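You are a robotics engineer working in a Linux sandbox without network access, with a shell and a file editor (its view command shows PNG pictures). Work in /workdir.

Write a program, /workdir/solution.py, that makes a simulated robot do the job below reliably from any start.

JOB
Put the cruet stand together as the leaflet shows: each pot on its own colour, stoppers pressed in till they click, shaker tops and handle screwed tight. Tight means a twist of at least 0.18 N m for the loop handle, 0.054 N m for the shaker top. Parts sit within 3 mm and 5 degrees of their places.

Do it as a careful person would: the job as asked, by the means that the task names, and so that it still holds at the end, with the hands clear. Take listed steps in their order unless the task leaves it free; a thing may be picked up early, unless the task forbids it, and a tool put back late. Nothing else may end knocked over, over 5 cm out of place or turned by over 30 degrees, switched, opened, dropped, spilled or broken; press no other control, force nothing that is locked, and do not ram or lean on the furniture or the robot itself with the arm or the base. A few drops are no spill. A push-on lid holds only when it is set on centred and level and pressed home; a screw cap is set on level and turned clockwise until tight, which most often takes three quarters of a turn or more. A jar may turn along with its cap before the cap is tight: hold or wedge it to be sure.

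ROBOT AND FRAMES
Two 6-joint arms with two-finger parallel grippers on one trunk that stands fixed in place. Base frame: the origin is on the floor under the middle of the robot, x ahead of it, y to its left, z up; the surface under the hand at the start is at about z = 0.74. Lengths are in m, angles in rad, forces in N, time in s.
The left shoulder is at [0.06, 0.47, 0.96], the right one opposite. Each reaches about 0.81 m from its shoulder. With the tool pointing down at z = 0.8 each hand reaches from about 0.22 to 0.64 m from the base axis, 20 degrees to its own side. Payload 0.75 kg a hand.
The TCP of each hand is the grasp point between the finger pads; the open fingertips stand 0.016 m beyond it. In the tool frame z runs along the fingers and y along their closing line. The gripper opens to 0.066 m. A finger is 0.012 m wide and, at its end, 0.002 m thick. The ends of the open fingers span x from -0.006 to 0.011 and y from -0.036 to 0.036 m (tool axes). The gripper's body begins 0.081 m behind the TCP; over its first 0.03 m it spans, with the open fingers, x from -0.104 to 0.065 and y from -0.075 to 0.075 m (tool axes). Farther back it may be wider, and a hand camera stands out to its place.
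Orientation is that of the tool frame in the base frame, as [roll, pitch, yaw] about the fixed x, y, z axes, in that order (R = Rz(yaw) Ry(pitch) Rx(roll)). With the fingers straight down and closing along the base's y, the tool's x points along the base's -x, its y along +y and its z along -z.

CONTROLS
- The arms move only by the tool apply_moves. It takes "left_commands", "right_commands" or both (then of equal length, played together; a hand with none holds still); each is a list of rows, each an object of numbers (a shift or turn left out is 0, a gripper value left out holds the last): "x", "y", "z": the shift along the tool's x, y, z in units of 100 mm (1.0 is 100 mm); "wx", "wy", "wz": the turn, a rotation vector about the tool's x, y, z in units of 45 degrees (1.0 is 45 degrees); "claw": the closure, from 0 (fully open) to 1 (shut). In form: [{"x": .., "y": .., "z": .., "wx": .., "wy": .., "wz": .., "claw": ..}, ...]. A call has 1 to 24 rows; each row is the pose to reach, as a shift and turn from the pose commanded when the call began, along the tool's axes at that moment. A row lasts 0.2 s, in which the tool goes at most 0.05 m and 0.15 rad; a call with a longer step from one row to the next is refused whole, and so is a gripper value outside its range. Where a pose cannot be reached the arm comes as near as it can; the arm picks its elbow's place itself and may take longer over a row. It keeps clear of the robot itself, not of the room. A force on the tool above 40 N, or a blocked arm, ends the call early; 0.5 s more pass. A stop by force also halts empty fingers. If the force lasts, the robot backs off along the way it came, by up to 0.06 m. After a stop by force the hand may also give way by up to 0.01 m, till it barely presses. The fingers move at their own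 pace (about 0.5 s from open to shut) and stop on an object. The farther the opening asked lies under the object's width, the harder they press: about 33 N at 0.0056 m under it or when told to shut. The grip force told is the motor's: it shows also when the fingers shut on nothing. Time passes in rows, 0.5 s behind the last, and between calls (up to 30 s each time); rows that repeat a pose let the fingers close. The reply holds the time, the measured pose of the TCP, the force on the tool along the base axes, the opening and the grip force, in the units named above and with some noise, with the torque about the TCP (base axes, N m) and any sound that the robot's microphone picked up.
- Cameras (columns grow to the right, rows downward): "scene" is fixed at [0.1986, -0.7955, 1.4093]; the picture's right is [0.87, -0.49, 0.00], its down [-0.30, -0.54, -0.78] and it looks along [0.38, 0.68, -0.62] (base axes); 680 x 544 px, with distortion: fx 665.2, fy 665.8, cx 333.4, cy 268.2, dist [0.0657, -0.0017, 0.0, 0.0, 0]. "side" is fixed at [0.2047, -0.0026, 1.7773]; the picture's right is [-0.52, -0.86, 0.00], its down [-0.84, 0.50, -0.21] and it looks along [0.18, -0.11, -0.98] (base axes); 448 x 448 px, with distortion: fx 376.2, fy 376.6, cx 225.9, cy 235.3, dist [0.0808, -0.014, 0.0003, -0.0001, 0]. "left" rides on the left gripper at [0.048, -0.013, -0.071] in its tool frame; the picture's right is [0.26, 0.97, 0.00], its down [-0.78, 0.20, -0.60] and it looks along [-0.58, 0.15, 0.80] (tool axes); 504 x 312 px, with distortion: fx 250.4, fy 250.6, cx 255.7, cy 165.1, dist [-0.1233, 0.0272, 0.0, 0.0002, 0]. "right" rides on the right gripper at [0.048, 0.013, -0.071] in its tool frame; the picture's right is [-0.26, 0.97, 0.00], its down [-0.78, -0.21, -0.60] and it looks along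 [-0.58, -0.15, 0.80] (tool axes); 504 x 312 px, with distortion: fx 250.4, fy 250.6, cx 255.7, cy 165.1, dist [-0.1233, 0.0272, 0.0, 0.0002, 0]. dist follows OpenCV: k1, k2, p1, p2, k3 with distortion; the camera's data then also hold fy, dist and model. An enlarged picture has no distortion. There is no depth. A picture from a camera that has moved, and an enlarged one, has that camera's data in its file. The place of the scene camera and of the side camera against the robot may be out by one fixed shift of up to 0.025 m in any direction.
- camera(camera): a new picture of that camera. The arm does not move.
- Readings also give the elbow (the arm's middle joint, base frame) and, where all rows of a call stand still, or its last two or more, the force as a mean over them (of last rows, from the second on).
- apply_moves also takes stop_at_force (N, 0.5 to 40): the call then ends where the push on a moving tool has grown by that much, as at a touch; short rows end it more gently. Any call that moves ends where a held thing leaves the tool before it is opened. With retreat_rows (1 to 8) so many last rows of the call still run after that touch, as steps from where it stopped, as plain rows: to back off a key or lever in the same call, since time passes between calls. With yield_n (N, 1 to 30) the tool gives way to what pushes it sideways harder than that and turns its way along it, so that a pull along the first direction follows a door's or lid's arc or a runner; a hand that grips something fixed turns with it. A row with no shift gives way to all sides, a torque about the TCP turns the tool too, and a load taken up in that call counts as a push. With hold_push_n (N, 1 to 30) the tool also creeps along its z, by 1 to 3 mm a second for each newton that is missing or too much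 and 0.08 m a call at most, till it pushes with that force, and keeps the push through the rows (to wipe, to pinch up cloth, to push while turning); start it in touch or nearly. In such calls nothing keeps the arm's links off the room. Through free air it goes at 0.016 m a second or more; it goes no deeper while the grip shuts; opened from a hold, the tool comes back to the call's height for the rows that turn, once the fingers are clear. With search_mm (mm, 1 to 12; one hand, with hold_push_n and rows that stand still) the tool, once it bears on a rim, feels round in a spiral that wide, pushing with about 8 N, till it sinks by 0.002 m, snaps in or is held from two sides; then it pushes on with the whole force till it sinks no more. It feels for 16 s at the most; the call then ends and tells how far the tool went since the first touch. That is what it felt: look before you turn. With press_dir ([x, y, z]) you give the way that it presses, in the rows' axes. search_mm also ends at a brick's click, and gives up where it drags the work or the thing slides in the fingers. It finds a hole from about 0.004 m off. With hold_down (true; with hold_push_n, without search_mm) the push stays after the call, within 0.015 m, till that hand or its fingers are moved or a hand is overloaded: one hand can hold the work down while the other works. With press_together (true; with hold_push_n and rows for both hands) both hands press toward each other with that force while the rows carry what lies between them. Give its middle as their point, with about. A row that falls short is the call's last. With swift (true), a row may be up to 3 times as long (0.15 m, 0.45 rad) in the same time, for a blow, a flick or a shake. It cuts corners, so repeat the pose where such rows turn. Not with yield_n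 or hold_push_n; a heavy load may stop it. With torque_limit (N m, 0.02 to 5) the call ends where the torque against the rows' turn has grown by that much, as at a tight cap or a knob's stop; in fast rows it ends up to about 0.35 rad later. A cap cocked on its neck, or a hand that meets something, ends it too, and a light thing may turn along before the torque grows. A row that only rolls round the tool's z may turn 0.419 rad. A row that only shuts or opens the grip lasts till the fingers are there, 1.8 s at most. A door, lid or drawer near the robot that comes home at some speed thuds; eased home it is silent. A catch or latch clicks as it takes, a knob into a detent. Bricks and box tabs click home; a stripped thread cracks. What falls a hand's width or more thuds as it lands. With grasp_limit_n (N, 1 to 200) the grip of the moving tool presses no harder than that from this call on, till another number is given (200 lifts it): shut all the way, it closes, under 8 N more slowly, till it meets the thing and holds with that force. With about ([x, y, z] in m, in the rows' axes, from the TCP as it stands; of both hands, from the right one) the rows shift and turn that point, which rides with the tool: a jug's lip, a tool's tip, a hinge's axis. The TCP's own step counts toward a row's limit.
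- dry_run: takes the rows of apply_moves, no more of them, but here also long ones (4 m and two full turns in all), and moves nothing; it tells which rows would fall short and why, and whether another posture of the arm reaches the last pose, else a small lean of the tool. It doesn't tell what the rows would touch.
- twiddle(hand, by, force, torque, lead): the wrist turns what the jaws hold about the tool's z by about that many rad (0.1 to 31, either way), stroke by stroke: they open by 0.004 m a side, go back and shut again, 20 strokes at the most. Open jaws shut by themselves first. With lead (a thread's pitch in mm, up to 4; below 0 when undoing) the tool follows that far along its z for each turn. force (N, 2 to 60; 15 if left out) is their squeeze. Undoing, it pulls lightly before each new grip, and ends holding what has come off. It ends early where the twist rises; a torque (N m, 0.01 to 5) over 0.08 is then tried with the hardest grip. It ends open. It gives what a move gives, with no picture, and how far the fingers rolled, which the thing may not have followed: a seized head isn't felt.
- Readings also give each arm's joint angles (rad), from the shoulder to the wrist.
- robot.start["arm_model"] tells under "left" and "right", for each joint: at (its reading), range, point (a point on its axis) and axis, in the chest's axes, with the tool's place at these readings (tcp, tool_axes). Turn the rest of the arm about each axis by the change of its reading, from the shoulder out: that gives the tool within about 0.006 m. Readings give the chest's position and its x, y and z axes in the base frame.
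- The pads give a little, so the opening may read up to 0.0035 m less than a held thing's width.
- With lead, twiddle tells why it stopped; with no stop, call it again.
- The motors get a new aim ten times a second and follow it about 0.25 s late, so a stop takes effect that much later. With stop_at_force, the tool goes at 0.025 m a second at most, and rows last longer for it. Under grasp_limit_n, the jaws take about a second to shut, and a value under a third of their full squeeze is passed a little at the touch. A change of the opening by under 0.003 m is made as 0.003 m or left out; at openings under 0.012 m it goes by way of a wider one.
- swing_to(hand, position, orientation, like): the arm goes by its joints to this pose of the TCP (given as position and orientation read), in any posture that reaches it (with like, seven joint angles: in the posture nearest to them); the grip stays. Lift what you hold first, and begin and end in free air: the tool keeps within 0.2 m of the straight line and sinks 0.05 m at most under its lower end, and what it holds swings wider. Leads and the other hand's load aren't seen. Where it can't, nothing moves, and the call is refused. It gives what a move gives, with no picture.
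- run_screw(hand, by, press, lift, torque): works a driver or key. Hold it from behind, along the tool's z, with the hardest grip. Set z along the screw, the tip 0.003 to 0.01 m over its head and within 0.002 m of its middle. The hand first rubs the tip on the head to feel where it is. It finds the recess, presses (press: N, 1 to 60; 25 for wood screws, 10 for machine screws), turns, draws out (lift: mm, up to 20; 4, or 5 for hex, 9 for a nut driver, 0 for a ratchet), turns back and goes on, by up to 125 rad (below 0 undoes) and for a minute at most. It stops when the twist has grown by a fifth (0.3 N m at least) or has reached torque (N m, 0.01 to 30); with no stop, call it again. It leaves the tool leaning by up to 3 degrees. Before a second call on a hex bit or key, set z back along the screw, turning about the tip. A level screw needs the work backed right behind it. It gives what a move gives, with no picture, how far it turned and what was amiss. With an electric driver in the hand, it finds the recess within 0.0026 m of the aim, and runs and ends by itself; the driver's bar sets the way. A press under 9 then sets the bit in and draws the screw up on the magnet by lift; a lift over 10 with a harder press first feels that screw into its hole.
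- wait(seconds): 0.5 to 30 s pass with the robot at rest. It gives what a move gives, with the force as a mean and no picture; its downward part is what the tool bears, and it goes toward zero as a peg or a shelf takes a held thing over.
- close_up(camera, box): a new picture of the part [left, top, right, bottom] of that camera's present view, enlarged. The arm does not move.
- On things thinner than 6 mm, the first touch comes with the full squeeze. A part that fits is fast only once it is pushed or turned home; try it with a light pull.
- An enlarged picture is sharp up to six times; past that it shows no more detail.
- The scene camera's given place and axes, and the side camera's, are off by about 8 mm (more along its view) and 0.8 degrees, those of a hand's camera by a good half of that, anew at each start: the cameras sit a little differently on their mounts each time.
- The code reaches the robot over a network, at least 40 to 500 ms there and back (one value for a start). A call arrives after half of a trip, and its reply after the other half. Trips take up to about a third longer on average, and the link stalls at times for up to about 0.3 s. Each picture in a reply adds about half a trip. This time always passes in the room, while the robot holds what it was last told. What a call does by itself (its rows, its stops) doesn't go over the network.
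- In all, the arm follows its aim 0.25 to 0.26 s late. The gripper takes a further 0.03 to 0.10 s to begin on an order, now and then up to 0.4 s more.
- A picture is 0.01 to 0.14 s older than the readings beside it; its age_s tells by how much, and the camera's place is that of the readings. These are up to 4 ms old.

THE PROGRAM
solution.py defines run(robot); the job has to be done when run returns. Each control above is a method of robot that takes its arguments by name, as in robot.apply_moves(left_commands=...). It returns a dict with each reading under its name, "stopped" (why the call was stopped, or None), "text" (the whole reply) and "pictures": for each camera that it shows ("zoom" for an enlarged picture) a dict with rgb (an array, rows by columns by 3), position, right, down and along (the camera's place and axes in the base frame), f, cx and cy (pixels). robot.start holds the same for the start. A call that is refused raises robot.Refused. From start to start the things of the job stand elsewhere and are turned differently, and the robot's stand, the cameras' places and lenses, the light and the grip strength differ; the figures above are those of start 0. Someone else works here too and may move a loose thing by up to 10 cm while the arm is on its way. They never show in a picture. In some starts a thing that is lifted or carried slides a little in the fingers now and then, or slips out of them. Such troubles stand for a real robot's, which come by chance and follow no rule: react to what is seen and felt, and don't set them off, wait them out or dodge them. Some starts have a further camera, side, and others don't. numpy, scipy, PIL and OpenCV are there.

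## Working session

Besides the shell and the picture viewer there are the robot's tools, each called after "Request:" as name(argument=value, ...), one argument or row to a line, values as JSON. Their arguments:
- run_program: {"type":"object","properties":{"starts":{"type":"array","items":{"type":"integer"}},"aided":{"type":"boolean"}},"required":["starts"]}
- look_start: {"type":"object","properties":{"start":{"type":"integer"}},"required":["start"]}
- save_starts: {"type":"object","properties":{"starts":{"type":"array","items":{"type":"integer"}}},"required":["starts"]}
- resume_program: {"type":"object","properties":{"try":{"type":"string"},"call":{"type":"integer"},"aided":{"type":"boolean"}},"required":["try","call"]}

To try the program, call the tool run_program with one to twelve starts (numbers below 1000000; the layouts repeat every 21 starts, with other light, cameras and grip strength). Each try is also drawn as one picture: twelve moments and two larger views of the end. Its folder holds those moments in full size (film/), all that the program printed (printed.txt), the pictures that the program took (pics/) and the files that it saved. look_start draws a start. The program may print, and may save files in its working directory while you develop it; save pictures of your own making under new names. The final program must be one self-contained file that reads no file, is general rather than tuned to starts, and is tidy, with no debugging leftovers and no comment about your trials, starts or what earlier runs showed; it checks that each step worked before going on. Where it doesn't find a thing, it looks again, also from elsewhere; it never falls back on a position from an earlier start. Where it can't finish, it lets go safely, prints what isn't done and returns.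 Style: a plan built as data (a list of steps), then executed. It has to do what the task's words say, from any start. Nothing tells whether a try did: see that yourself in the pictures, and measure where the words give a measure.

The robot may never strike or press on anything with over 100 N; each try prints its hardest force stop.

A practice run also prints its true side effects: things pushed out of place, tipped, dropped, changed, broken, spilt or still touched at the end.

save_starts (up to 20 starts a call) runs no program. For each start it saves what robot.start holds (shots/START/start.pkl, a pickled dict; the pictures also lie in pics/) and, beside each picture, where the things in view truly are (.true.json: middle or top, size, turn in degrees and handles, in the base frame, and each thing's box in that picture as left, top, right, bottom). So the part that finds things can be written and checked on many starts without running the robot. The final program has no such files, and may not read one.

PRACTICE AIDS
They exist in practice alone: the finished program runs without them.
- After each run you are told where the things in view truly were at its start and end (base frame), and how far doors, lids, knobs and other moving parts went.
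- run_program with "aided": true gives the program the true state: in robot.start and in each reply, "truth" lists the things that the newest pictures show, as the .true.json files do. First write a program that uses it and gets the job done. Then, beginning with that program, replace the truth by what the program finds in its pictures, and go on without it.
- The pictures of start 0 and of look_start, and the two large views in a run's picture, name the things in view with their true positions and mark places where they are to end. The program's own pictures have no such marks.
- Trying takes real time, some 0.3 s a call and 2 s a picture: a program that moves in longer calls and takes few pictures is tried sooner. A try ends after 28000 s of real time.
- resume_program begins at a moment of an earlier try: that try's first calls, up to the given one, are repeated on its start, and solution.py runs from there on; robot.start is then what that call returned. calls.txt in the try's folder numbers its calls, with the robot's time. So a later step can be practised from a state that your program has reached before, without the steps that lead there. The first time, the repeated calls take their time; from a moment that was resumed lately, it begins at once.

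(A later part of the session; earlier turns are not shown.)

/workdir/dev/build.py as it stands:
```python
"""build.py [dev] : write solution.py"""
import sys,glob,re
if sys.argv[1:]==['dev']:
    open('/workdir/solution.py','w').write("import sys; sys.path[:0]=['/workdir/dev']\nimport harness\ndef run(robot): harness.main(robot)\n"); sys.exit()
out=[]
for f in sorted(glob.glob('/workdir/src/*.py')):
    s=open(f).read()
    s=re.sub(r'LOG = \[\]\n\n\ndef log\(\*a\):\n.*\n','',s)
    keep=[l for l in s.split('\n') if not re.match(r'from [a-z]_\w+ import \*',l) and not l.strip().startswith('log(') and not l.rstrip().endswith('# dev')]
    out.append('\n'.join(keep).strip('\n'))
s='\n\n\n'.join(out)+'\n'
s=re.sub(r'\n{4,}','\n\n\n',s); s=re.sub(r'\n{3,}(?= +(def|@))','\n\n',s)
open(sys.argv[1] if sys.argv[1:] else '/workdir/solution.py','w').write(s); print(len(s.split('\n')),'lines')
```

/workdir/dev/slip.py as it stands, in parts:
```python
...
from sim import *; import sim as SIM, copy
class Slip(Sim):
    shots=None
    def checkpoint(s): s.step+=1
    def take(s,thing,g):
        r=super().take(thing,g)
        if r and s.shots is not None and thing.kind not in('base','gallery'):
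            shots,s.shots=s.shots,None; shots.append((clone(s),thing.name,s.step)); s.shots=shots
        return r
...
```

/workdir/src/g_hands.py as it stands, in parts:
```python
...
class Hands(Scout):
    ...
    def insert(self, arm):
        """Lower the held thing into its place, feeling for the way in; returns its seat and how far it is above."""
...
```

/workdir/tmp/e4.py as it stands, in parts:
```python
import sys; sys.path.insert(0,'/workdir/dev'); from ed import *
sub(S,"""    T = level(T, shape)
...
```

```bash
cd /workdir && cat src/f_bench.py src/f_scout.py
```

```text
from e_plan import *

KIT = (('base', 'base', 'metal'), ('collar', 'collar', 'metal'), ('gallery', 'gallery', 'metal'),
       ('oil cruet', 'cruet', 'green'), ('vinegar cruet', 'cruet', 'brown'), ('sauce cruet', 'cruet', 'red'),
       ('oil stopper', 'stopper', 'green'), ('vinegar stopper', 'stopper', 'brown'),
       ('sauce stopper', 'stopper', 'red'), ('salt shaker', 'shaker', 'white'), ('pepper shaker', 'shaker', 'black'),
       ('first top', 'top', 'metal'), ('second top', 'top', 'metal'), ('crock', 'crock', 'yellow'),
       ('liner', 'liner', 'blue'), ('lid', 'lid', 'yellow'), ('handle', 'handle', 'metal'), ('rest', 'rest', 'wood'))
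PARKED = (0.25, -15, 1.08, 0, 0)
OPEN = 0.066
# How far the robot's own plinth reaches ahead, and how high it stands over the table.
PLINTH = (0.195, 0.1)


def station(arm, distance, azimuth, height, tilt, roll):
    """Joint angles for a tool pose given around the shoulder, in degrees and mirrored for the left arm."""
    mirror = 1 if arm.side == 'right' else -1
    azimuth = mirror * azimuth * DEG
    point = SHOULDER[arm.side] * (1, 1, 0) + (distance * np.cos(azimuth), distance * np.sin(azimuth), height)
    return arm.solve(tool_pose(point, azimuth, tilt * DEG, mirror * roll * DEG))


def hull_of(points):
    """The sides of an outline round the points: outward normals, and how far out each side lies."""
    normals = spin(EZ, np.arange(24) * np.pi / 12)[:, :2, 0]
    return normals, (points @ normals.T).max(0)


def outside(hull, points):
    return (points[..., :2] @ hull[0].T - hull[1]).max(-1)


class Bench:
    """The arms, what is known of the things on the table, and the ways to look at them."""

    def __init__(self, robot):
        self.robot = robot
        self.arms = [Arm(robot, side) for side in SHOULDER]
        self.things = {name: Thing(name, kind, colour) for name, kind, colour in KIT}
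        self.base = self.things['base']
        self.dice, self.failures, self.attempt, self.shunned = np.random.default_rng(0), 0, np.eye(4), []
        self.forget()

    def forget(self):
        self.rig, self.field, self.court, self.back = Rig(self.arms), None, None, 0.8
        for thing in self.things.values():
            thing.pose = None
        for arm in self.arms:
            arm.errors = np.zeros(15)

    def missing(self):
        return [thing for thing in self.things.values() if thing.pose is None]

    def standing(self, *skip):
        held = [arm.load for arm in self.arms]
        return [t for t in self.things.values() if t.pose is not None and t not in skip and t not in held]

    def solids(self, *skip):
        return np.vstack([np.zeros((0, 10))] + [solids_of(t.shape, t.pose) for t in self.standing(*skip)])

    def space(self, *skip):
        return Space(self.solids(*skip), self.ground, self.shunned)

    def fence(self):
        """Take the patch that the kit is spread over as the only part of the table that is known to be clear."""
        points = np.vstack([thing.skin[:, :2] for thing in self.standing()])
        self.field = hull_of(np.array([thing.middle[:2] for thing in self.standing()]))
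        self.court, self.back = hull_of(np.vstack([points, points * (0, 1)])), points[:, 0].max()

    def table(self, radius):
        """Places on the table where a disc of this radius lies within the patch."""
        places = block(np.arange(250, 750, 12), np.arange(-700, 700, 12), (1000 * TABLE,))
        return places[outside(self.field, places) < -radius]

    def ground(self, points):
        beyond = 0.13 if self.court is None else outside(self.court, points)
        unknown = max([0] + [2 * thing.shape.middle[2] + 0.005 for thing in self.missing() if thing.kind != 'handle'])
        walls = np.clip(2.5 * (points[..., 0] - self.back - 0.03), 0, 0.35) + PLINTH[1] * (points[..., 0] < PLINTH[0])
        return TABLE + np.maximum(np.clip(1.2 * (beyond - 0.03), unknown, 0.15), walls)

    def others(self, arm, *skip):
        shown = [(t.shape, t.pose) for t in self.standing(*skip)]
        return shown + ([(arm.load.shape, arm.tool @ arm.hold)] if arm and arm.load and arm.load not in skip else [])

    def way(self, arm, goal):
        space, load = self.space(), carry(arm.hold, arm.load.shape.skin) if arm.load else np.zeros((0, 3))
        try:
            return route(arm, arm.q, goal, space, load)
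        except Trouble:
            via = station(arm, *PARKED)
            return np.vstack([route(arm, arm.q, via, space, load), route(arm, via, goal, space, load)])

    def go(self, arm, goal):
        stopped = arm.follow(self.way(arm, goal))
        if stopped or np.linalg.norm((arm.tool - arm.place(goal))[:3, 3]) > 0.015:
            raise Trouble('the %s arm was held up on its way' % arm.side)

    def park(self, arm):
        goal = station(arm, *PARKED)
        if np.abs(goal - arm.q).max() > 0.15:
            self.go(arm, goal)

    def make_way(self, arm):
        for other in self.arms:
            if other is not arm:
                self.park(other)

    def note(self, view, thing, T, shape, **more):  # dev
        self.robot.note('fit', name=thing.name, pose=T, errors=view.arm.errors.copy(), q=view.reading, gap=view.gap, side=view.arm.side, others=[(t.kind, t.pose) for t in self.standing(thing)], shiny=shape.shiny, pic=view.number, told=view.arm.told_mount, **more)  # dev

    def wide(self, arm):
        arm.call('wait', seconds=0.5)
        return View(self.robot.camera(camera=arm.side)['pictures'][arm.side], arm)

    def zoom(self, arm, box):
        return View(self.robot.close_up(camera=arm.side, box=[int(edge) for edge in box])['pictures']['zoom'], arm)

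    def photo(self, arm, points, border=0.0):
        """An enlarged picture that takes in these points."""
        arm.call('wait', seconds=0.5)
        lens = View(arm.first_picture, arm, arm.reading)
        uv, pad = lens.project(points), border / lens.pixel(points.mean(0)) + 3
        low, high = np.clip(uv.min(0) - pad, 0, lens.size), np.clip(uv.max(0) + pad, 0, lens.size)
        half = np.maximum((high - low) / 2, 24)
        middle = np.clip((low + high) / 2, half, lens.size - half)
        return self.zoom(arm, np.round(np.r_[middle - half, middle + half]))

    def viewpoints(self, arm, point, distance, count=1500):
        """Joint angles from which the camera has the point in free sight, and what each costs."""
        draw = self.dice.uniform
        tools = tool_pose(np.zeros((count, 3)), heading(point - arm.shoulder) + draw(-1.3, 1.3, count),
                          draw(0, 1, count) ** 2, draw(-np.pi, np.pi, count))
        sight = arm.mount[:3, :3] @ unit((0, -0.26, 1))
        aim = arm.mount[:3, 3] + sight * draw(0.9, 1.15, (count, 1)) * distance
        tools[:, :3, 3] = point - np.einsum('nij,nj->ni', tools[:, :3, :3], aim)
        tools = tools[(tools[:, :3, :3] @ sight)[:, 2] < -0.55]
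        cost = burden(arm, raised(tools, -0.02), arm.gap + 0.02, self.space(), 0.02)
        return arm.solve(tools[np.isfinite(cost)]), cost[np.isfinite(cost)]
from f_bench import *

STATIONS = ((0.25, 15, 1.08, 0, 0), (0.45, 60, 1.05, 0, 55), (0.58, 52, 1.0, 30, 140), (0.6, 15, 1.0, 30, 140),
            (0.42, 35, 1.02, 30, 140))
LYING = ('stopper', 'handle')
# Large things are looked for first, so that their parts are not taken for small ones.
WAVES = (('rest', 'gallery', 'cruet'), ('shaker', 'crock', 'liner', 'lid', 'collar', 'top', 'handle'), ('stopper',))


def lies(T):
    return 0.3 < lean(T) < 2.8


def level(T, shape):
    """The pose nearest to T in which the shape rests on the bare table."""
    rest = min(shape.rests(), key=lambda rest: abs(lean(rest) - lean(T)))
    flat = pose((*carry(T, shape.middle[None])[0, :2], TABLE), EZ * heading(T[:3, 2 if lies(T) else 0])) @ rest
    roll = heading((np.linalg.inv(flat) @ T)[:3, 0])
    return flat @ spin(EZ, roll if shape.round else np.pi * round(roll / np.pi))


def propped(T, shape, rest):
    """The pose in which the shape comes to lie where T is, with the wooden rest under a part of it."""
    for _ in range(2):
        points, middle = carry(T, shape.points), carry(T, shape.middle[None])[0]
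        local = carry(np.linalg.inv(rest.pose), points) / MM
        ground = BOARD[0, 2] * (np.abs(local[:, :2]) < BOARD[0, :2] - 1).all(1)
        for x, radius, height in KNOBS:
            ground[np.hypot(local[:, 0] - x, local[:, 1]) < radius - 1] = height
        planes = ConvexHull(np.c_[(points - middle)[:, :2], TABLE + ground * MM - points[:, 2]]).equations
        planes = planes[planes[:, 2] > 0.7]
        a, b, _, d = max(planes / planes[:, 2:3], key=lambda plane: plane[3])
        T = pose(middle - d * EZ, (-b, a, 0)) @ pose(-middle) @ T
    return T


def attitudes(kind, fallen):
    """For the way in which a kind is usually found, or for all that it can rest in, its poses over the origin."""
    shape = SHAPES[kind]
    for rest in shape.rests():
        if fallen or (lies(rest) if kind in LYING else lean(rest) < 0.3):
            span = 2 * np.pi if lies(rest) or kind == 'rest' else np.pi / 3 if kind in ('base', 'gallery') else 0
            count = int(span * shape.radius / (5.5 * MM)) + 1
            yield spin(EZ, np.arange(count) * span / count) @ rest


def seen_as(thing, T):
    return thing.shape.polished() if thing.kind == 'top' or thing.kind == 'handle' and lies(T) else thing.shape


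def guises(thing):
    return [thing.shape] + [thing.shape.polished()] * (thing.kind in ('top', 'handle'))


def standout(views, shape, poses, colour):
    """How much more of this colour the shape has at each pose than the table round it."""
    halo = carry(poses, shape.middle[None]) + spin(EZ, AZIMUTHS[::4])[:, :3, 0] * (shape.radius + 0.008)
    around_it = 0 if colour in ('metal', 'white') else tinted(views, halo, colour).mean(-1)
    return tinted(views, carry(poses, shape.core), colour).mean(-1) - 0.6 * around_it


class Scout(Bench):
    """Finding the things, and the arms' own errors."""

    def survey(self):
        """Look over the whole table with both hand cameras, and find every thing."""
        views = []
        self.forget()
        for arm in self.arms:
            arm.jaws(OPEN)
            arm.lift(max(0, 1.02 - arm.tool[2, 3]), 0.04)
            arm.follow(station(arm, *PARKED))
        for arm in self.arms:
            for place in STATIONS:
                arm.follow(station(arm, *place))
                views += [self.wide(arm), self.zoom(arm, (0, 0, 252, 156)), self.zoom(arm, (252, 0, 504, 156))]
            arm.follow(station(arm, *PARKED))
        views += self.calibrate(self.spot_base(views[::3]))
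        self.identify([view.refresh() for view in views])
        self.adjust(views)
        self.fence()
        self.search([thing.middle for thing in self.standing()], views)
        self.fence()

    def spot_base(self, views, least=0.08):
        """The base's rough pose, from whichever single picture shows it best."""
        shape, found = self.base.shape, []
        wells = np.array([np.add(around(k), (0, 0, 14)) for k in range(6)]) * MM
        for pot in self.standing():
            if pot.fitted and pot.guide.kind == 'gallery':
                wells[WELLS.index(pot.colour)] += pot.shape.middle
        for view in views:
            for score, T in zip(*Atlas([view], 3 * MM).peaks(shape, next(attitudes('base', False))[::2], 3)):
                match = np.array([tinted([view], carry(T, wells), colour) for colour in WELLS])
                found += [(score * np.roll(match, -k, 1).diagonal().mean(), T @ spin(EZ, k * np.pi / 3)) for k in range(6)]
        log('base', *sorted((round(float(s), 2) for s, _ in found), reverse=True)[:8])
        score, T = max(found, key=lambda entry: entry[0])
        if score < least:
            raise Trouble('the base is not to be seen')
        return T

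    def calibrate(self, T):
        """Find both arms' errors from pictures of the base, taken in very different postures."""
        self.base.pose, self.back = T, T[0, 3] + 0.1
        shape, spot, views = self.base.shape, Spot(T, (0.05, 0.05, 0.3 * MM, 0.002, 0.002, 0.2)), []
        for arm in self.arms:
            qs, _ = self.viewpoints(arm, T[:3, 3] + 0.017 * EZ, 0.3, 4000)
            tools = arm.place(qs)
            qs = qs[(tools[:, 2, 3] > 0.9) & (tools[:, 0, 3] < T[0, 3] - 0.03) & (np.abs(qs[:, 3]) < 1.4)]
            if len(qs) < 6:
                raise Trouble('the %s hand cannot get a view of the base' % arm.side)
            chosen = [qs[:, 5].argmax()]
            while len(chosen) < 6:
                chosen.append(np.linalg.norm((qs[:, None] - qs[chosen]) * (3, 1, 1, 1.5, 1.5, 1), axis=2).min(1).argmax())
            for count, q in enumerate(sorted(qs[chosen], key=lambda q: q[5])):
                self.go(arm, q)
                reach = 0.032 / (1 + count) ** 0.7
                start = spot.pose if count else self.spot_base([self.wide(arm)])
                views.append(self.photo(arm, carry(start, shape.skin), reach))
                doubt = leeway(start, start, reach / MM / 2, reach / MM / 10)
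                turns = AZIMUTHS[:5] * 0.4 - 8 * DEG if count < 2 else np.zeros(1)
                start = slide(views[-1], shape, start @ spin(EZ, turns), doubt, 0.04)[0][1]
                fit = Fit(views[-1], shape, Fit(views[-1], shape, start, doubt, reach=5 * MM).pose, doubt, prior=start)
                self.rig.add(spot, fit)
                self.rig.solve()
            self.park(arm)
        for _ in range(2):
            self.rig.sights = []
            fits = [Fit(view.refresh(), shape, spot.pose, leeway(T, T, 4, 0.7), reach=2 * MM) for view in views]
            for fit in fits:
                self.rig.add(spot, fit)
            self.rig.solve()
        log('calibrate', np.array([fit.support for fit in fits]), self.rig.misfit, spot.pose[:3, 3], *[a.errors / np.r_[[DEG] * 6, [MM] * 6, [DEG] * 3] for a in self.arms])
        if sum(fit.support < 0.3 or misfit > 40 for fit, misfit in zip(fits, self.rig.misfit)) > 1:
            raise Trouble('the pictures of the base do not agree')
        self.base.pose = spot.pose
        return views

    def adjust(self, views):
        """Sharpen the arms' errors with all the standing things, and then the things' poses."""
        self.rig.sights, spots = [], {}
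        for thing in self.standing():
            if not lies(thing.pose):
                T, shape = level(thing.pose, thing.shape), seen_as(thing, thing.pose)
                spots[thing] = Spot(T, (0.05, 0.05, 0.3 * MM, 0.002, 0.002, 0.1))
                others, doubt = self.others(None, thing), leeway(T, T, (3, 3, 2), 0.5)
                for view in views:
                    if view.focal[0] > 300 and view.clear(view.project(thing.middle), 15):
                        for _, start in slide(view, shape, [T], doubt, 4 * MM, others):
                            fit = Fit(view, shape, start, doubt, others, reach=2 * MM)
                            if fit.share > 0.6 and fit.support > 0.4:
                                self.rig.add(spots[thing], fit)
        self.rig.solve(3)
        views = [view.refresh() for view in views]
        for thing in self.standing():
            thing.pose = spots[thing].pose if thing in spots else self.examine(views, thing, level(thing.pose, thing.shape))[0]

    def search(self, clues, views=(), fallen=False):
        """Look from ever new places, nearest the clues first, till every thing is known beyond doubt."""
        views, sought = list(views), [thing for thing in self.things.values() if thing.pose is None or thing.doubtful]
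        places = block(np.arange(230, 800, 25), np.arange(-700, 701, 25), (1000 * TABLE + 15,))
        likely = np.exp(-np.linalg.norm((places[:, None] - clues)[..., :2], axis=2).min(1) / 0.07)
        checked = np.full((1, 3), np.inf)
        for turn in range(7):
            doubtful = [thing for thing in sought if thing.pose is not None and thing.doubtful]
            fresh = [thing for thing in doubtful if np.linalg.norm(checked - thing.middle, axis=1).min() > 0.02]
            log('search', turn, 'missing', [t.name for t in self.missing()], 'doubtful', [(t.name, round(t.sup, 2), t in fresh) for t in doubtful])
            if not (fresh or self.missing() or doubtful and turn < 2):
                break
            for thing in fresh:
                checked = np.vstack([checked, thing.middle])
                views += self.close_views(thing)
            for _ in range(2 if self.missing() or not fresh else 0):
                wanted = likely * np.exp(-sum(np.minimum(view.merit(places), 1) for view in views))
                near = np.linalg.norm(places - places[wanted.argmax()], axis=1) < 0.09
                arm = self.vantage(places[near], wanted[near], views[-1:])
                views += [self.photo(arm, places[near], 0.02), self.wide(arm)]
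            for thing in sought:
                thing.pose = None if thing.doubtful else thing.pose
            self.identify(views, fallen)
        for thing in sought:
            thing.doubtful = False
        if self.missing():
            raise Trouble('the %s is nowhere to be seen' % self.missing()[0].name)

    def vantage(self, places, wanted, earlier):
        """Bring a camera to where it sees most of the wanted places, away from the earlier views; returns its arm."""
        others, options = self.others(None), []
        for arm in self.arms:
            qs, costs = self.viewpoints(arm, places.mean(0), 0.2 + 0.7 * np.ptp(places, axis=0).max() ** 1.2)
            for q, cost in zip(qs[:20], costs):
                lens = View(arm.first_picture, arm, q - arm.offset)
                seen = lens.merit(places) * lens.unhidden(places + 0.012 * unit(lens.eye - places), others)
                fresh = min([1] + [np.linalg.norm(view.eye - lens.eye) / 0.15 for view in earlier])
                options.append((np.sum(wanted * seen) * fresh / (4 + cost + 0.3 * np.abs(q - arm.q).max()), arm, q))
        for _, arm, q in sorted(options, key=lambda option: -option[0])[:6]:
            try:
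                self.way(arm, q)
            except Trouble:
                continue
            self.make_way(arm)
            self.go(arm, q)
            return arm
        raise Trouble('there is no place to look from')

    def close_views(self, thing, border=0.02):
        """Enlarged pictures of a thing from two sides."""
        views, core = [], carry(thing.pose, thing.shape.core)
        for _ in range(2):
            views.append(self.photo(self.vantage(core, 1, views), core, border))
        return views

    def inspect(self, thing, lifts=(0,)):
        """The pose and support of a thing that is about where it is thought to be, tipped, or a lift higher."""
        views, others, middle, found = self.close_views(thing), self.others(None, thing), pose(thing.middle), []
        yaws = np.zeros(1) if thing.shape.round else np.arange(-40, 41, 20 if thing.kind == 'handle' else 8) * DEG
        upright = [T for lift in lifts for T in raised(thing.pose, lift) @ spin(EZ, yaws)]
        tips = pose(turn=[around(6 * i / count, angle * DEG) for angle, count in ((10, 6), (20, 12)) for i in range(count)])
        tipped = list(middle @ tips @ np.linalg.inv(middle) @ raised(thing.pose, lifts[-1] / 2))
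        for shape in guises(thing):
            slid = [slide(view, shape, upright + tipped, leeway(thing.pose, middle, (5, 5, 0.5), 0.1), 9 * MM, others)
                    for view in views]
            for T in upright + [T for best in slid for _, T in best[:3]]:
                found.append((*triangulate(views, shape, T, leeway(T, middle, 2.5, (2, 2, 10)), others), shape))
        T, support, shape = max(found, key=lambda entry: entry[1])
        log('inspect', thing.name, '%.2f' % support, 'P' * shape.shiny, (T - thing.pose)[:3, 3] * 1e3, gap_between(thing.pose, T)[3:] / DEG)
        [self.note(view, thing, T, shape, prior=thing.pose, how='inspect') for view in views]  # dev
        return T, support

    def find_base(self):
        """Find the base anew, and with it all that is fitted on it."""
        base, views = self.base, []
        for _ in range(2):
            arm = self.vantage(base.skin, 1, views)
            views += [self.photo(arm, base.skin, 0.02), self.wide(arm)]
        found, built_on = [], self.things['collar'].fitted
        for T in [self.spot_base(views[1::2], 0 if built_on else 0.08), base.pose][:1 + built_on]:
            self.shift_stand(T)
            T, support = triangulate(views, base.shape, T, leeway(T, T, (5, 5, 0.3), (0.1, 0.1, 4)),
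                                     self.others(None, base), (6 * MM, 3 * MM, 2 * MM))
            found.append((support + 0.05 * len(found), T))
        support, T = max(found, key=lambda entry: entry[0])
        log('find_base', support, T[:3, 3], heading(T[:3, 0]) / DEG)
        if support < 0.3:
            raise Lost(base)
        self.shift_stand(level(T, base.shape))

    def shift_stand(self, T):
        shift = T @ np.linalg.inv(self.base.pose)
        for thing in self.standing():
            if thing.fitted or thing is self.base:
                thing.pose = shift @ thing.pose

    def identify(self, views, fallen=False):
        """Give a pose to each missing thing that the pictures show."""
        atlas = Atlas(views)
        for wave in WAVES:
            found = []
            for kind in wave:
                things = [thing for thing in self.missing() if thing.kind == kind]
                for poses in attitudes(kind, fallen) if things else ():
                    found += self.candidates(views, things, *atlas.peaks(SHAPES[kind], poses, 300))
            for merit, thing, T in sorted(found, key=lambda entry: -entry[0]):
                if merit > 0.27 and self.vacant(carry(T, np.vstack([thing.shape.skin, thing.shape.core]))):
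                    if thing.pose is None:
                        thing.pose, thing.doubtful = T, merit < 0.43
                        thing.sup = merit; log('  found', thing.name, '%.2f' % merit, thing.middle * 1e3, '%.0f' % (lean(T) / DEG))  # dev

    def candidates(self, views, things, scores, poses):
        """Merit, thing and pose for the likeliest places of these things, which are all of one kind."""
        shape, picks, found = things[0].shape, set(), []
        footprints = carry(poses, shape.core)[:, :, None] * (1, 1, 0)
        free = self.vacant(footprints, *[self.things['rest']] * (things[0].kind in LYING)).mean(1) > 0.7
        for thing in things:
            ranks = scores * free * standout(views, shape, poses, thing.colour)
            picks |= {k for k in np.argsort(-ranks)[:4 + len(things)] if ranks[k] > 0.5 * ranks.max()}
        for k in picks:
            T, support = self.examine(views, things[0], poses[k])
            found += [(support * tinted(views, carry(T, shape.core), thing.colour).mean() ** 0.5, thing, T) for thing in things]
        return found

    def vacant(self, points, *skip):
        """Whether each set of points lies neither in nor under a known thing."""
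        lifted = np.maximum(points, (-9, -9, TABLE + 3.6 * MM))
        return room(lifted, 0, self.solids(*skip)) > -2.5 * MM

    def examine(self, views, thing, T):
        """Fit a thing that seems to be at T in the pictures that show it best; returns its pose and support."""
        shape, others, rest = seen_as(thing, T), self.others(None, thing), self.things['rest']
        skin = carry(T, shape.skin)
        merits = [np.mean(view.merit(skin) * view.unhidden(skin, others)) for view in views]
        chosen = []
        for k in np.argsort(merits)[::-1]:
            if merits[k] > 0.15 * max(merits) and all(np.linalg.norm(views[k].eye - v.eye) > 0.02 for v in chosen):
                chosen.append(views[k])
        middle = pose(carry(T, shape.middle[None])[0])
        starts = T @ spin(EZ, AZIMUTHS[::6]) if thing.kind == 'gallery' else [T]
        shifts, turns = (3, 3, 0.7), (1, 1, 2 if thing.kind in ('gallery', 'rest') else 0.1)
        if lies(T) and chosen:
            yaws = AZIMUTHS[::2] if shape.radius < 0.04 else np.array([0, -5, 5, -10, 10]) * DEG
            starts, turns = list(middle @ spin(EZ, yaws) @ np.linalg.inv(middle) @ T), (2, 2, 8)
            on_rest = rest.pose is not None and room(skin[None], 0, solids_of(rest.shape, rest.pose)) < 6 * MM
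            if on_rest:
                slopes = pose(shape.middle, np.array([-40, -20, 20, 40] * shape.round)[:, None] * DEG * EY)
                starts += [propped(start, shape, rest) for start in starts] + [
                    raised(start @ slope @ pose(-shape.middle), 5 * MM) for start in starts for slope in slopes]
            slid = slide(chosen[0], shape, starts, leeway(T, middle, (5, 5, 0.1), 0.1), 0.012, others)
            starts = [start for _, start in slid[:5]] or [T]
            if on_rest:
                rolls = spin(EZ, np.array([0] if shape.round else [0, -0.3, 0.3]))
                starts, turns = [T for start in starts for T in propped(start, shape, rest) @ rolls], 6
        found = []
        for start in starts:
            doubt = leeway(start, pose(carry(start, shape.middle[None])[0]), shifts, turns)
            found.append(triangulate(chosen[:3], shape, start, doubt, others))
        return max(found, key=lambda entry: entry[1])
```

```bash
cd /workdir && cat src/c_shape.py; grep -n "######\|TROUBLE" tmp/slip_21.txt | awk '{print $2,$3,$4,$5,$6,$7,$8,$9}' | uniq -c | head -70
```

```text
from b_arm import *


# -------------------------------------------------------------------- shapes

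def thinned(rows, count):
    """About count of the rows, evenly spread but with no regular stride."""
    return rows[np.arange(len(rows)) * 0.618034 % 1 * len(rows) < count]


class Shape:
    """Turned pieces, each a profile of (radius, height) in mm that runs from the foot outward and up.

    A piece is (profile, frame, creases): creases lists the corners that show as a line."""

    def __init__(self, *pieces, lines=(), solids=(), step=1.6):
        self.shiny, self.round, self.flat = False, len(pieces) == 1, len(pieces) > 2
        rows, cones = [], []
        for profile, frame, creases in pieces:
            profile = np.array(profile, float)
            run = np.diff(profile, axis=0)
            normal = unit(run[:, ::-1] * (1, -1))
            closed = np.allclose(profile[0], profile[-1])
            for i, ((r, z), (dr, dz)) in enumerate(zip(profile, run)):
                cones.append(np.r_[frame[:3, 3], frame[:3, 2], np.array([r, z, dr, dz]) * MM])
                convex = run[i - 1, 0] * dz - run[i - 1, 1] * dr > 0
                if r > 0 and (i or closed) and (convex or i in creases):
                    a = np.linspace(0, 2 * np.pi, int(2 * np.pi * r / step) + 6, endpoint=False)
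                    rows.append(self.edge(frame, a, (r, z), None, normal[i - 1], normal[i], 0, i in creases))
                if normal[i, 0] > 0.05:
                    count = int(round(np.hypot(dr, dz) / step))
                    for t in (np.arange(count) + 0.5) / max(count, 1):
                        rows.append(self.edge(frame, np.arange(48) * np.pi / 24, profile[i] + t * run[i],
                                              unit(run[i]), normal[i], normal[i], np.pi / 48, False))
        for a, b in np.array(lines, float).reshape(-1, 2, 3):
            points = np.linspace(a, b, int(np.linalg.norm(b - a) / step) + 2)[1:-1] * MM
            rows.append(np.hstack([points, np.tile(np.r_[unit(b - a), EZ, EZ, 2], (len(points), 1))]))
        rows = np.vstack(rows)
        self.points, self.tangents, self.faces = rows[:, :3], rows[:, 3:6], rows[:, 6:12].reshape(-1, 2, 3)
        self.crease, self.ruled = rows[:, 12] > 0, rows[:, 12] > 1
        self.levels = (self.faces * self.points[:, None]).sum(2)
        self.cones = np.array(cones)
        self.middle = EZ * (self.points[:, 2].min() + self.points[:, 2].max()) / 2
        self.radius = np.linalg.norm(self.points - self.middle, axis=1).max()
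        walls = self.cones[self.cones[:, 9] > 1.1 * MM]
        self.solids = np.vstack([walls, np.reshape(solids, (-1, 10))])
        self.skin = self.points[np.unique(np.round(self.points / (self.radius / 6)), axis=0, return_index=True)[1]]
        inward = np.where(self.ruled[:, None], self.middle - self.points, -self.faces.sum(1))
        self.core = thinned(self.points + min(4 * MM, self.radius / 5) * unit(inward), 24)

    @staticmethod
    def edge(frame, a, at, along, before, after, half, crease):
        def swept(v, angle):
            return np.stack([v[0] * np.cos(angle), v[0] * np.sin(angle), v[1] + 0 * angle], 1) @ frame[:3, :3].T
        tangent = swept((1, 0), a + np.pi / 2) if along is None else swept(along, a)
        return np.hstack([swept(at, a) * MM + frame[:3, 3], tangent, swept(before, a - half),
                          swept(after, a + half), np.full((len(a), 1), crease)])

    def outline(self, eye, up):
        """Points and tangents of the edges that show from eye, in the shape's own frame."""
        facing = self.faces @ eye - self.levels
        front = facing > 0
        marked = (front[:, 0] != front[:, 1]) | (self.crease & front.any(1))
        if self.shiny:
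            # Where polished metal mirrors the table it hardly shows; what shows is the part that mirrors the room.
            bright = front & (2 * facing * (self.faces @ up) > ((eye - self.points) @ up)[:, None])
            marked = (bright[:, 0] != bright[:, 1]) | self.ruled
        pick = thinned(np.flatnonzero(marked), 600)
        pick = pick[~self.hides(eye, self.points[pick] + 0.15 * MM * unit(self.faces[pick].sum(1)))]
        return self.points[pick], self.tangents[pick]

    def rests(self):
        """The poses in which the shape can stay put on the table, with its middle over the origin."""
        if self.flat:
            return [np.eye(4)]
        section = (self.points - self.middle)[:, ::2]
        hull, poses = section[ConvexHull(section).vertices], []
        for a, b in zip(hull, np.roll(hull, 1, 0)):
            along = unit(b - a)
            down = unit(a - (a @ along) * along)
            if down[0] > -1e-3 and a @ along < -2 * MM and b @ along > 2 * MM:
                poses.append(pose((0, 0, a @ down), EY * np.arctan2(down[0], -down[1])) @ pose(-self.middle))
        return sorted(poses, key=lean)

    def polished(self):
        twin = copy.copy(self)
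        twin.shiny = True
        return twin

    def hides(self, eye, points):
        length = np.linalg.norm(points - eye, axis=1)[:, None]
        ray = (points - eye) / length
        start, axis = eye - self.cones[:, :3], self.cones[:, 3:6]
        r0, z0, dr, dz = self.cones[:, 6:].T
        height, climb = (start * axis).sum(1), ray @ axis.T
        u0, u1 = r0 * dz + dr * (height - z0), dr * climb
        rr, rd, dd = (start ** 2).sum(1) - height ** 2, ray @ start.T - height * climb, 1 - climb ** 2
        a, b, c = dz ** 2 * dd - u1 ** 2, dz ** 2 * rd - u0 * u1, dz ** 2 * rr - u0 ** 2
        flat = np.abs(dz) < 1e-9
        square = np.where(flat, 0, b * b - a * c)
        hit = np.zeros(len(points), bool)
        for sign in (1, -1):
            t = (sign * np.sqrt(np.abs(square)) - b) / np.where(np.abs(a) < 1e-20, 1e-20, a)
            r, z = np.sqrt(np.abs(rr + 2 * t * rd + t * t * dd)) - r0, height + t * climb - z0
            share = (r * dr + z * dz) / (dr * dr + dz * dz)
            hit |= ((square >= 0) & (t > 0) & (t < length - 0.5 * MM) & (np.abs(share - 0.5) <= 0.5)
                    & (np.abs(r * dz - z * dr) < 1e-8)).any(1)
        return hit


def piece(profile, creases=(), at=(0, 0, 0), turn=(0, 0, 0)):
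    return profile, pose(np.array(at) * MM, turn), creases


def rod(start, end, radius):
    way = np.subtract(end, start)
    return np.r_[np.array(start) * MM, unit(way), radius * MM, 0, 0, np.linalg.norm(way) * MM]


def around(index, radius=56.0):
    return radius * np.cos(index * np.pi / 3), radius * np.sin(index * np.pi / 3), 0


def finger_skin():
    """Points round a finger, in the tool frame and counted from its pad."""
    sections = np.array([(-75, -27, 36, 9, 35), (-57, -27, 39, 8, 32), (-48, -25, 30, 8, 29), (-34, -20, 24.5, 6, 22),
                         (-8, -10.5, 15, 4, 11), (16, -4, 7.5, 1.5, 2.5)])
    points = []
    for z in np.r_[-75:-8:9, -8:17:4]:
        back, front, inner, outer = (np.interp(z, sections[:, 0], column) for column in sections.T[1:])
        across = np.interp((0, 0.1, 0.3, 0.55, 0.8, 0.98, 1), (0, 1), (back, front))
        points += [(x, y, z) for x, y in zip(across, np.r_[inner, outer * np.array([0.7, 1, 1, 1, 0.75]), 1.5])]
    return np.array(points) * MM


FINGER_SKIN = finger_skin()
# The finger as the camera sees it: two convex pieces between three rings of corners.
FINGER_RINGS = np.array([[(-5, 0, 16), (-3, 2.5, 16), (8, 2.5, 16), (7, 0, 16)],
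                         [(-12, 2, -14), (-8, 12, -14), (14, 17, -14), (16, 1, -14)],
                         [(-25, 6, -52), (-20, 29, -52), (24, 34, -52), (28, 8, -52)]]) * MM
FINGER_FACES = [ConvexHull(np.vstack(FINGER_RINGS[k:k + 2])).equations for k in range(2)]
WELLS = ('brown', 'green', 'white', 'yellow', 'black', 'red')
WELL_RADIUS = (22.2, 22.2, 19.2, 19.2, 19.2, 22.2)
LOOP_HEIGHT = 117
BOARD = np.array([(99.8, 25.8, 9.5), (-99.8, 25.8, 9.5), (-99.8, -25.8, 9.5), (99.8, -25.8, 9.5)])
# Place along the board, radius and height of the rest's peg and of its sockets.
KNOBS = ((-76.2, 3.8, 29.5), (-24, 10.9, 22), (26, 10.9, 22), (76, 10.9, 22))
TUBE = np.stack([21 + 4 * np.cos(np.arange(21) * np.pi / 10), 4 * np.sin(np.arange(21) * np.pi / 10)], 1).round(9)
SHAPES = {
    'base': Shape(piece([(0, 0), (85.45, 0), (85.45, 11), (84.45, 12), (0, 12)]),
                  piece([(4, 12), (4, 73), (3, 74), (0, 74)]),
                  *[piece([(r + 1.4, 16), (r + 0.1, 14), (0, 14)], (1,), around(i)) for i, r in enumerate(WELL_RADIUS)],
                  step=2.5),
    'gallery': Shape(piece([(0, 0), (10.5, 0), (10.5, 19.2), (9.7, 20), (5.4, 20), (4.6, 19.2), (4.6, 2)], (5,)),
                     *[piece([(r + 0.3, 0), (r + 2.65, 0), (r + 2.65, 7.3), (r + 2.45, 7.5), (r + 0.9, 7.5),
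                              (r + 0.3, 6.9), (r + 0.3, 0)], (), around(i)) for i, r in enumerate(WELL_RADIUS)],
                     lines=[carry(spin(EZ, i * np.pi / 3), np.array([(10, y, 7), (53 - r, y, 7)]))
                            for i, r in enumerate(WELL_RADIUS) for y in (-2.8, 2.8)],
                     solids=[rod((0, 0, 3.5), np.add(around(i, 36), (0, 0, 3.5)), 3.5) for i in range(6)], step=2.5),
    'collar': Shape(piece([(0, 0), (9.15, 0), (10, 0.85), (10, 29.15), (9.15, 30), (5.9, 30), (4.6, 28.7), (4.6, 2)],
                          (3, 6)), step=1.2),
    'cruet': Shape(piece([(0, 0), (20.3, 0), (21.1, 0.8), (21.1, 69), (10.95, 91.6), (10.95, 107.4), (10.35, 108),
                          (8, 108), (7.1, 107.1), (7.1, 80)], (8,))),
    'shaker': Shape(piece([(0, 0), (16.9, 0), (18.1, 1.2), (18.1, 51.8), (17.2, 52.6), (14.3, 52.6), (14.3, 60),
                           (13.3, 61), (11.4, 61), (11.1, 60.7), (11.1, 30)], (9,))),
    'crock': Shape(piece([(0, 0), (17.1, 0), (18.1, 1), (18.1, 51.7), (17.8, 52), (15.5, 52), (14.75, 51.25),
                          (14.75, 4)], (6,))),
    'liner': Shape(piece([(0, 0), (12.85, 0), (14.1, 1.25), (14.1, 42), (18, 42), (18, 50.6), (17.6, 51), (12.15, 51),
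                          (11, 49.85), (11, 4)], (8,))),
    'lid': Shape(piece([(0, 0), (10.2, 0), (10.2, 6.4), (18.1, 6.4), (18.1, 8.9), (5.3, 11), (7.1, 14.3), (7.1, 23.4),
                        (3.7, 27), (0, 27)]), step=1.2),
    'top': Shape(piece([(0, 0), (18.05, 0), (18.05, 10.15), (15.6, 16.4), (10.1, 20), (0, 20)], (3, 4)), step=1.2),
    'stopper': Shape(piece([(0, 0), (4.9, 0), (6.35, 1.45), (6.35, 11.1), (9.75, 11.1), (10.45, 11.8), (10.45, 14.1),
                            (9.75, 14.8), (7.1, 14.8), (10, 20.1), (10, 30.1), (6.2, 35), (0, 35)]), step=1),
    'handle': Shape(piece([(0, 0), (12, 0), (12.2, 0.2), (12.2, 4.8), (12, 5), (8.5, 5), (6.55, 96), (0, 96)]),
                    piece(TUBE, (), (0, 0, LOOP_HEIGHT), EY * np.pi / 2),
                    solids=[rod((-4, 0, LOOP_HEIGHT), (4, 0, LOOP_HEIGHT), 22)]),
    'rest': Shape(*[piece([(r, 9.5), (r, h), (7, h), (7, 9.5)], (1, 2), (x, 0, 0)) for x, r, h in KNOBS[1:]],
                  *[piece([(r, 9.5), (r, h), (0, h)], (), (x, 0, 0)) for x, r, h in KNOBS[:1]],
                  lines=np.stack([BOARD, np.roll(BOARD, 1, 0)], 1), step=2.5,
                  solids=[rod((-100, y, 5), (100, y, 5), 5.5) for y in np.linspace(-21.5, 21.5, 6)]),
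}
      1 0 second top [ 0.52 -0.28 0.75] 8.537736462515939e-07
      1 1 collar [ 0.28 -0.35 0.75] 90.00000000572958 
      1 2 oil cruet [ 0.62 -0.17 0.76] 90.00000000119448
      1 3 vinegar cruet [ 0.59 -0.35 0.79] 180.0
      1 4 sauce cruet [ 0.72 -0.42 0.79] 0.0
      1 5 oil stopper [0.32 0.24 0.75] 91.6110191164589 
      1 6 vinegar stopper [0.3 0.06 0.75] 91.6110191164589 
      1 7 sauce stopper [0.27 0.17 0.75] 91.6110191164589 
      1 8 salt shaker [ 0.65 -0.38 0.76] 90.00000000266503
      1 9 pepper shaker [ 0.7 -0.26 0.76] 90.00000000266503
      1 10 first top [ 0.41 -0.27 0.75] 0.0
      1 11 second top [ 0.36 -0.28 0.75] 0.0
      1 12 crock [ 0.54 -0.35 0.76] 90.00000000320921 
      1 13 liner [ 0.42 -0.42 0.77] 0.0 
      1 14 lid [ 0.58 -0.41 0.75] 127.1847064551783 
      6 Trouble('the lid cannot be brought to its place')
```

```bash
cd /workdir && cat dev/simall.sh && python3 - <<'E'
import sys; sys.path.insert(0,'/workdir/dev'); from ed import *
sub('/workdir/dev/slip.py',"class Slip(Sim):","import h_job; h_job.TRIES=2\nclass Slip(Sim):")
E
time sh dev/simall.sh
```

```text
export OMP_NUM_THREADS=1; (python3 dev/sim.py 21 22 23 24 25 26 27 28 29 30 31 > tmp/o1.txt 2>&1 & python3 dev/sim.py 32 33 34 35 36 37 38 39 40 41 > tmp/o2.txt 2>&1; wait); cat tmp/o1.txt tmp/o2.txt | cut -c1-330
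21 30s takes 18 [ 0.45 -0.15] second_top DRAG19 80 80 290  
22 47s takes 21 [ 0.41 -0.06] first_top second_top crock DRAG15 oil_stopper 110 110 290  
23 48s takes 20 [ 0.39 -0.09] crock DRAG11 sauce_stopper 110 110 295  
24 45s takes 21 [0.48 0.13] DRAG6 oil_stopper vinegar_stopper first_top 110 110 290  
25 39s takes 19 [ 0.44 -0.1 ] vinegar_stopper second_top DRAG13 110 110 290  
26 35s takes 18 [ 0.43 -0.09] liner DRAG14 110 110 290  
27 39s takes 18 [0.44 0.1 ] vinegar_stopper DRAG10 110 110 295  
28 33s takes 18 [ 0.44 -0.1 ] collar DRAG13 110 110 290  
29 36s takes 19 [ 0.45 -0.1 ] collar salt_shaker DRAG17 110 110 295  
30 53s takes 24 [ 0.41 -0.06] oil_cruet sauce_cruet oil_stopper first_top crock lid DRAG28 110 second_top 110 290  
31 33s takes 18 [ 0.41 -0.08] liner DRAG7 105 105 295  
32 33s takes 18 [0.51 0.24] DRAG6 sauce_cruet 105 105 295  
33 37s takes 19 [ 0.42 -0.09] pepper_shaker DRAG9 110 110 handle 295  
34 37s takes 18 [0.39 0.04] salt_shaker DRAG11 110 110 295  
35 38s takes 20 [ 0.45 -0.12] sauce_stopper first_top DRAG12 110 110 295  
36 33s takes 17 [ 0.42 -0.08] DRAG6 105 105 295  
37 47s takes 21 [0.48 0.18] collar oil_stopper first_top DRAG14 55 55 liner 290  
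38 41s takes 19 [ 0.43 -0.1 ] sauce_stopper liner DRAG17 105 105 290  
39 28s takes 17 [ 0.44 -0.1 ] DRAG5 105 105 290  
40 50s takes 21 [0.37 0.06] collar vinegar_stopper handle DRAG18 oil_stopper 110 80 295  
41 34s takes 18 [ 0.43 -0.09] lid DRAG13 110 110 290  
real	7m19.858s
user	12m55.452s
sys	0m32.608s
```

```bash
cd /workdir && python3 dev/build.py dev && cat solution.py dev/harness.py && rm -rf tmp/src_028 && cp -r src tmp/src_028 && df -h /workdir | tail -1 && du -sh runs
```

```text
import sys; sys.path[:0]=['/workdir/dev']
import harness
def run(robot): harness.main(robot)
"""dev wrapper of the job: logging, recording, checkpoints"""
import sys,os; sys.path[:0]=['/workdir/src','/workdir/dev']
from h_job import *; from rec import Rec
import pickle,time,traceback
np.set_printoptions(precision=2,suppress=True,linewidth=260)
START=int(os.getcwd().split('start')[-1].split('_')[0]) if 'start' in os.getcwd() else -1
REC=[]; _f=[]
def _log(*a):
    _f or _f.append(open('log.txt','a')); print('[%d %.0f]'%(REC[0].n,REC[0].clock),*a,file=_f[0],flush=True)
def _strip(b,r):
    b.robot=r
    for a in b.arms: a.robot=r
    for t in b.things.values(): t.shape=SHAPES[t.kind] if r else None
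def checkpoint(b):
    r=b.robot; _strip(b,None)
    try: pickle.dump(b,open(f'state_{r.n}.pkl','wb'))
    finally: _strip(b,r)
def restore(run,n,robot=None):
    import glob
    b=pickle.load(open(glob.glob(f'/workdir/runs/{run}/state_{n}.pkl')[0],'rb')); _strip(b,robot or type('R',(),dict(Refused=KeyError,n=0,note=lambda *a,**k:0)))
    for a in b.arms: a.biases=[x for x in getattr(a,'biases',[]) if np.ndim(x)]
    return b
Job.checkpoint=checkpoint
def main(robot,resume=None,plan=PLAN,before=None):
    r=Rec(robot); REC[:]=[r]; LOG[:]=[_log]; t0=time.time()
    if resume: r.n=resume[1]; log('RESUME',r.n); job=restore(f'{resume[0]}_start{START}',resume[1],r)
    else: job=Job(r)
    try:
        before and before(job)
        left,trouble=job.carry_out(plan); job.withdraw()
        print('LEFT %s because %s'%(left[0],trouble) if left else 'DONE','calls',r.n,'clock %.0f real %.0f cpu %.0f rss %d'%(r.clock,time.time()-t0,time.process_time(),__import__('resource').getrusage(0).ru_maxrss/1024))
    except Exception:
        log(traceback.format_exc()); print(traceback.format_exc()[-500:])
    for l in open('log.txt'):
        if 'TROUBLE' in l: print(l.strip()[:130])
def views_of(run,a,b):
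    """job as at the last state before call a, and the views of calls a..b"""
    import glob,rec
    n=max(k for k in (int(f.split('_')[-1][:-4]) for f in glob.glob(f'/workdir/runs/{run}/state_*.pkl')) if k<=a)
    j=restore(run,n); out=[]; txt=open(f'/workdir/runs/{run}/log.txt').read(); i=int(txt.split('RESUME ')[1].split()[0]) if 'RESUME' in txt else 0
    j.__dict__.setdefault('shunned',[])
    for arm in j.arms: arm.__dict__.setdefault('biases',[])
    for name,k,r in rec.read(run):
        if name in('note','start') or 'refused' in r: continue
        i+=1
        if i>b: break
        if 'left_position' in r:
            for arm in j.arms: arm.read(r)
        if i>=a and name in('camera','close_up'):
            j.robot.n=i; out.append(View(list(rec.unpack(r)['pictures'].values())[0],j.arms[k['camera']=='right']))
    return j,out
/dev/vda        252G  5.7G   76G   7% /
3.7G	runs
```

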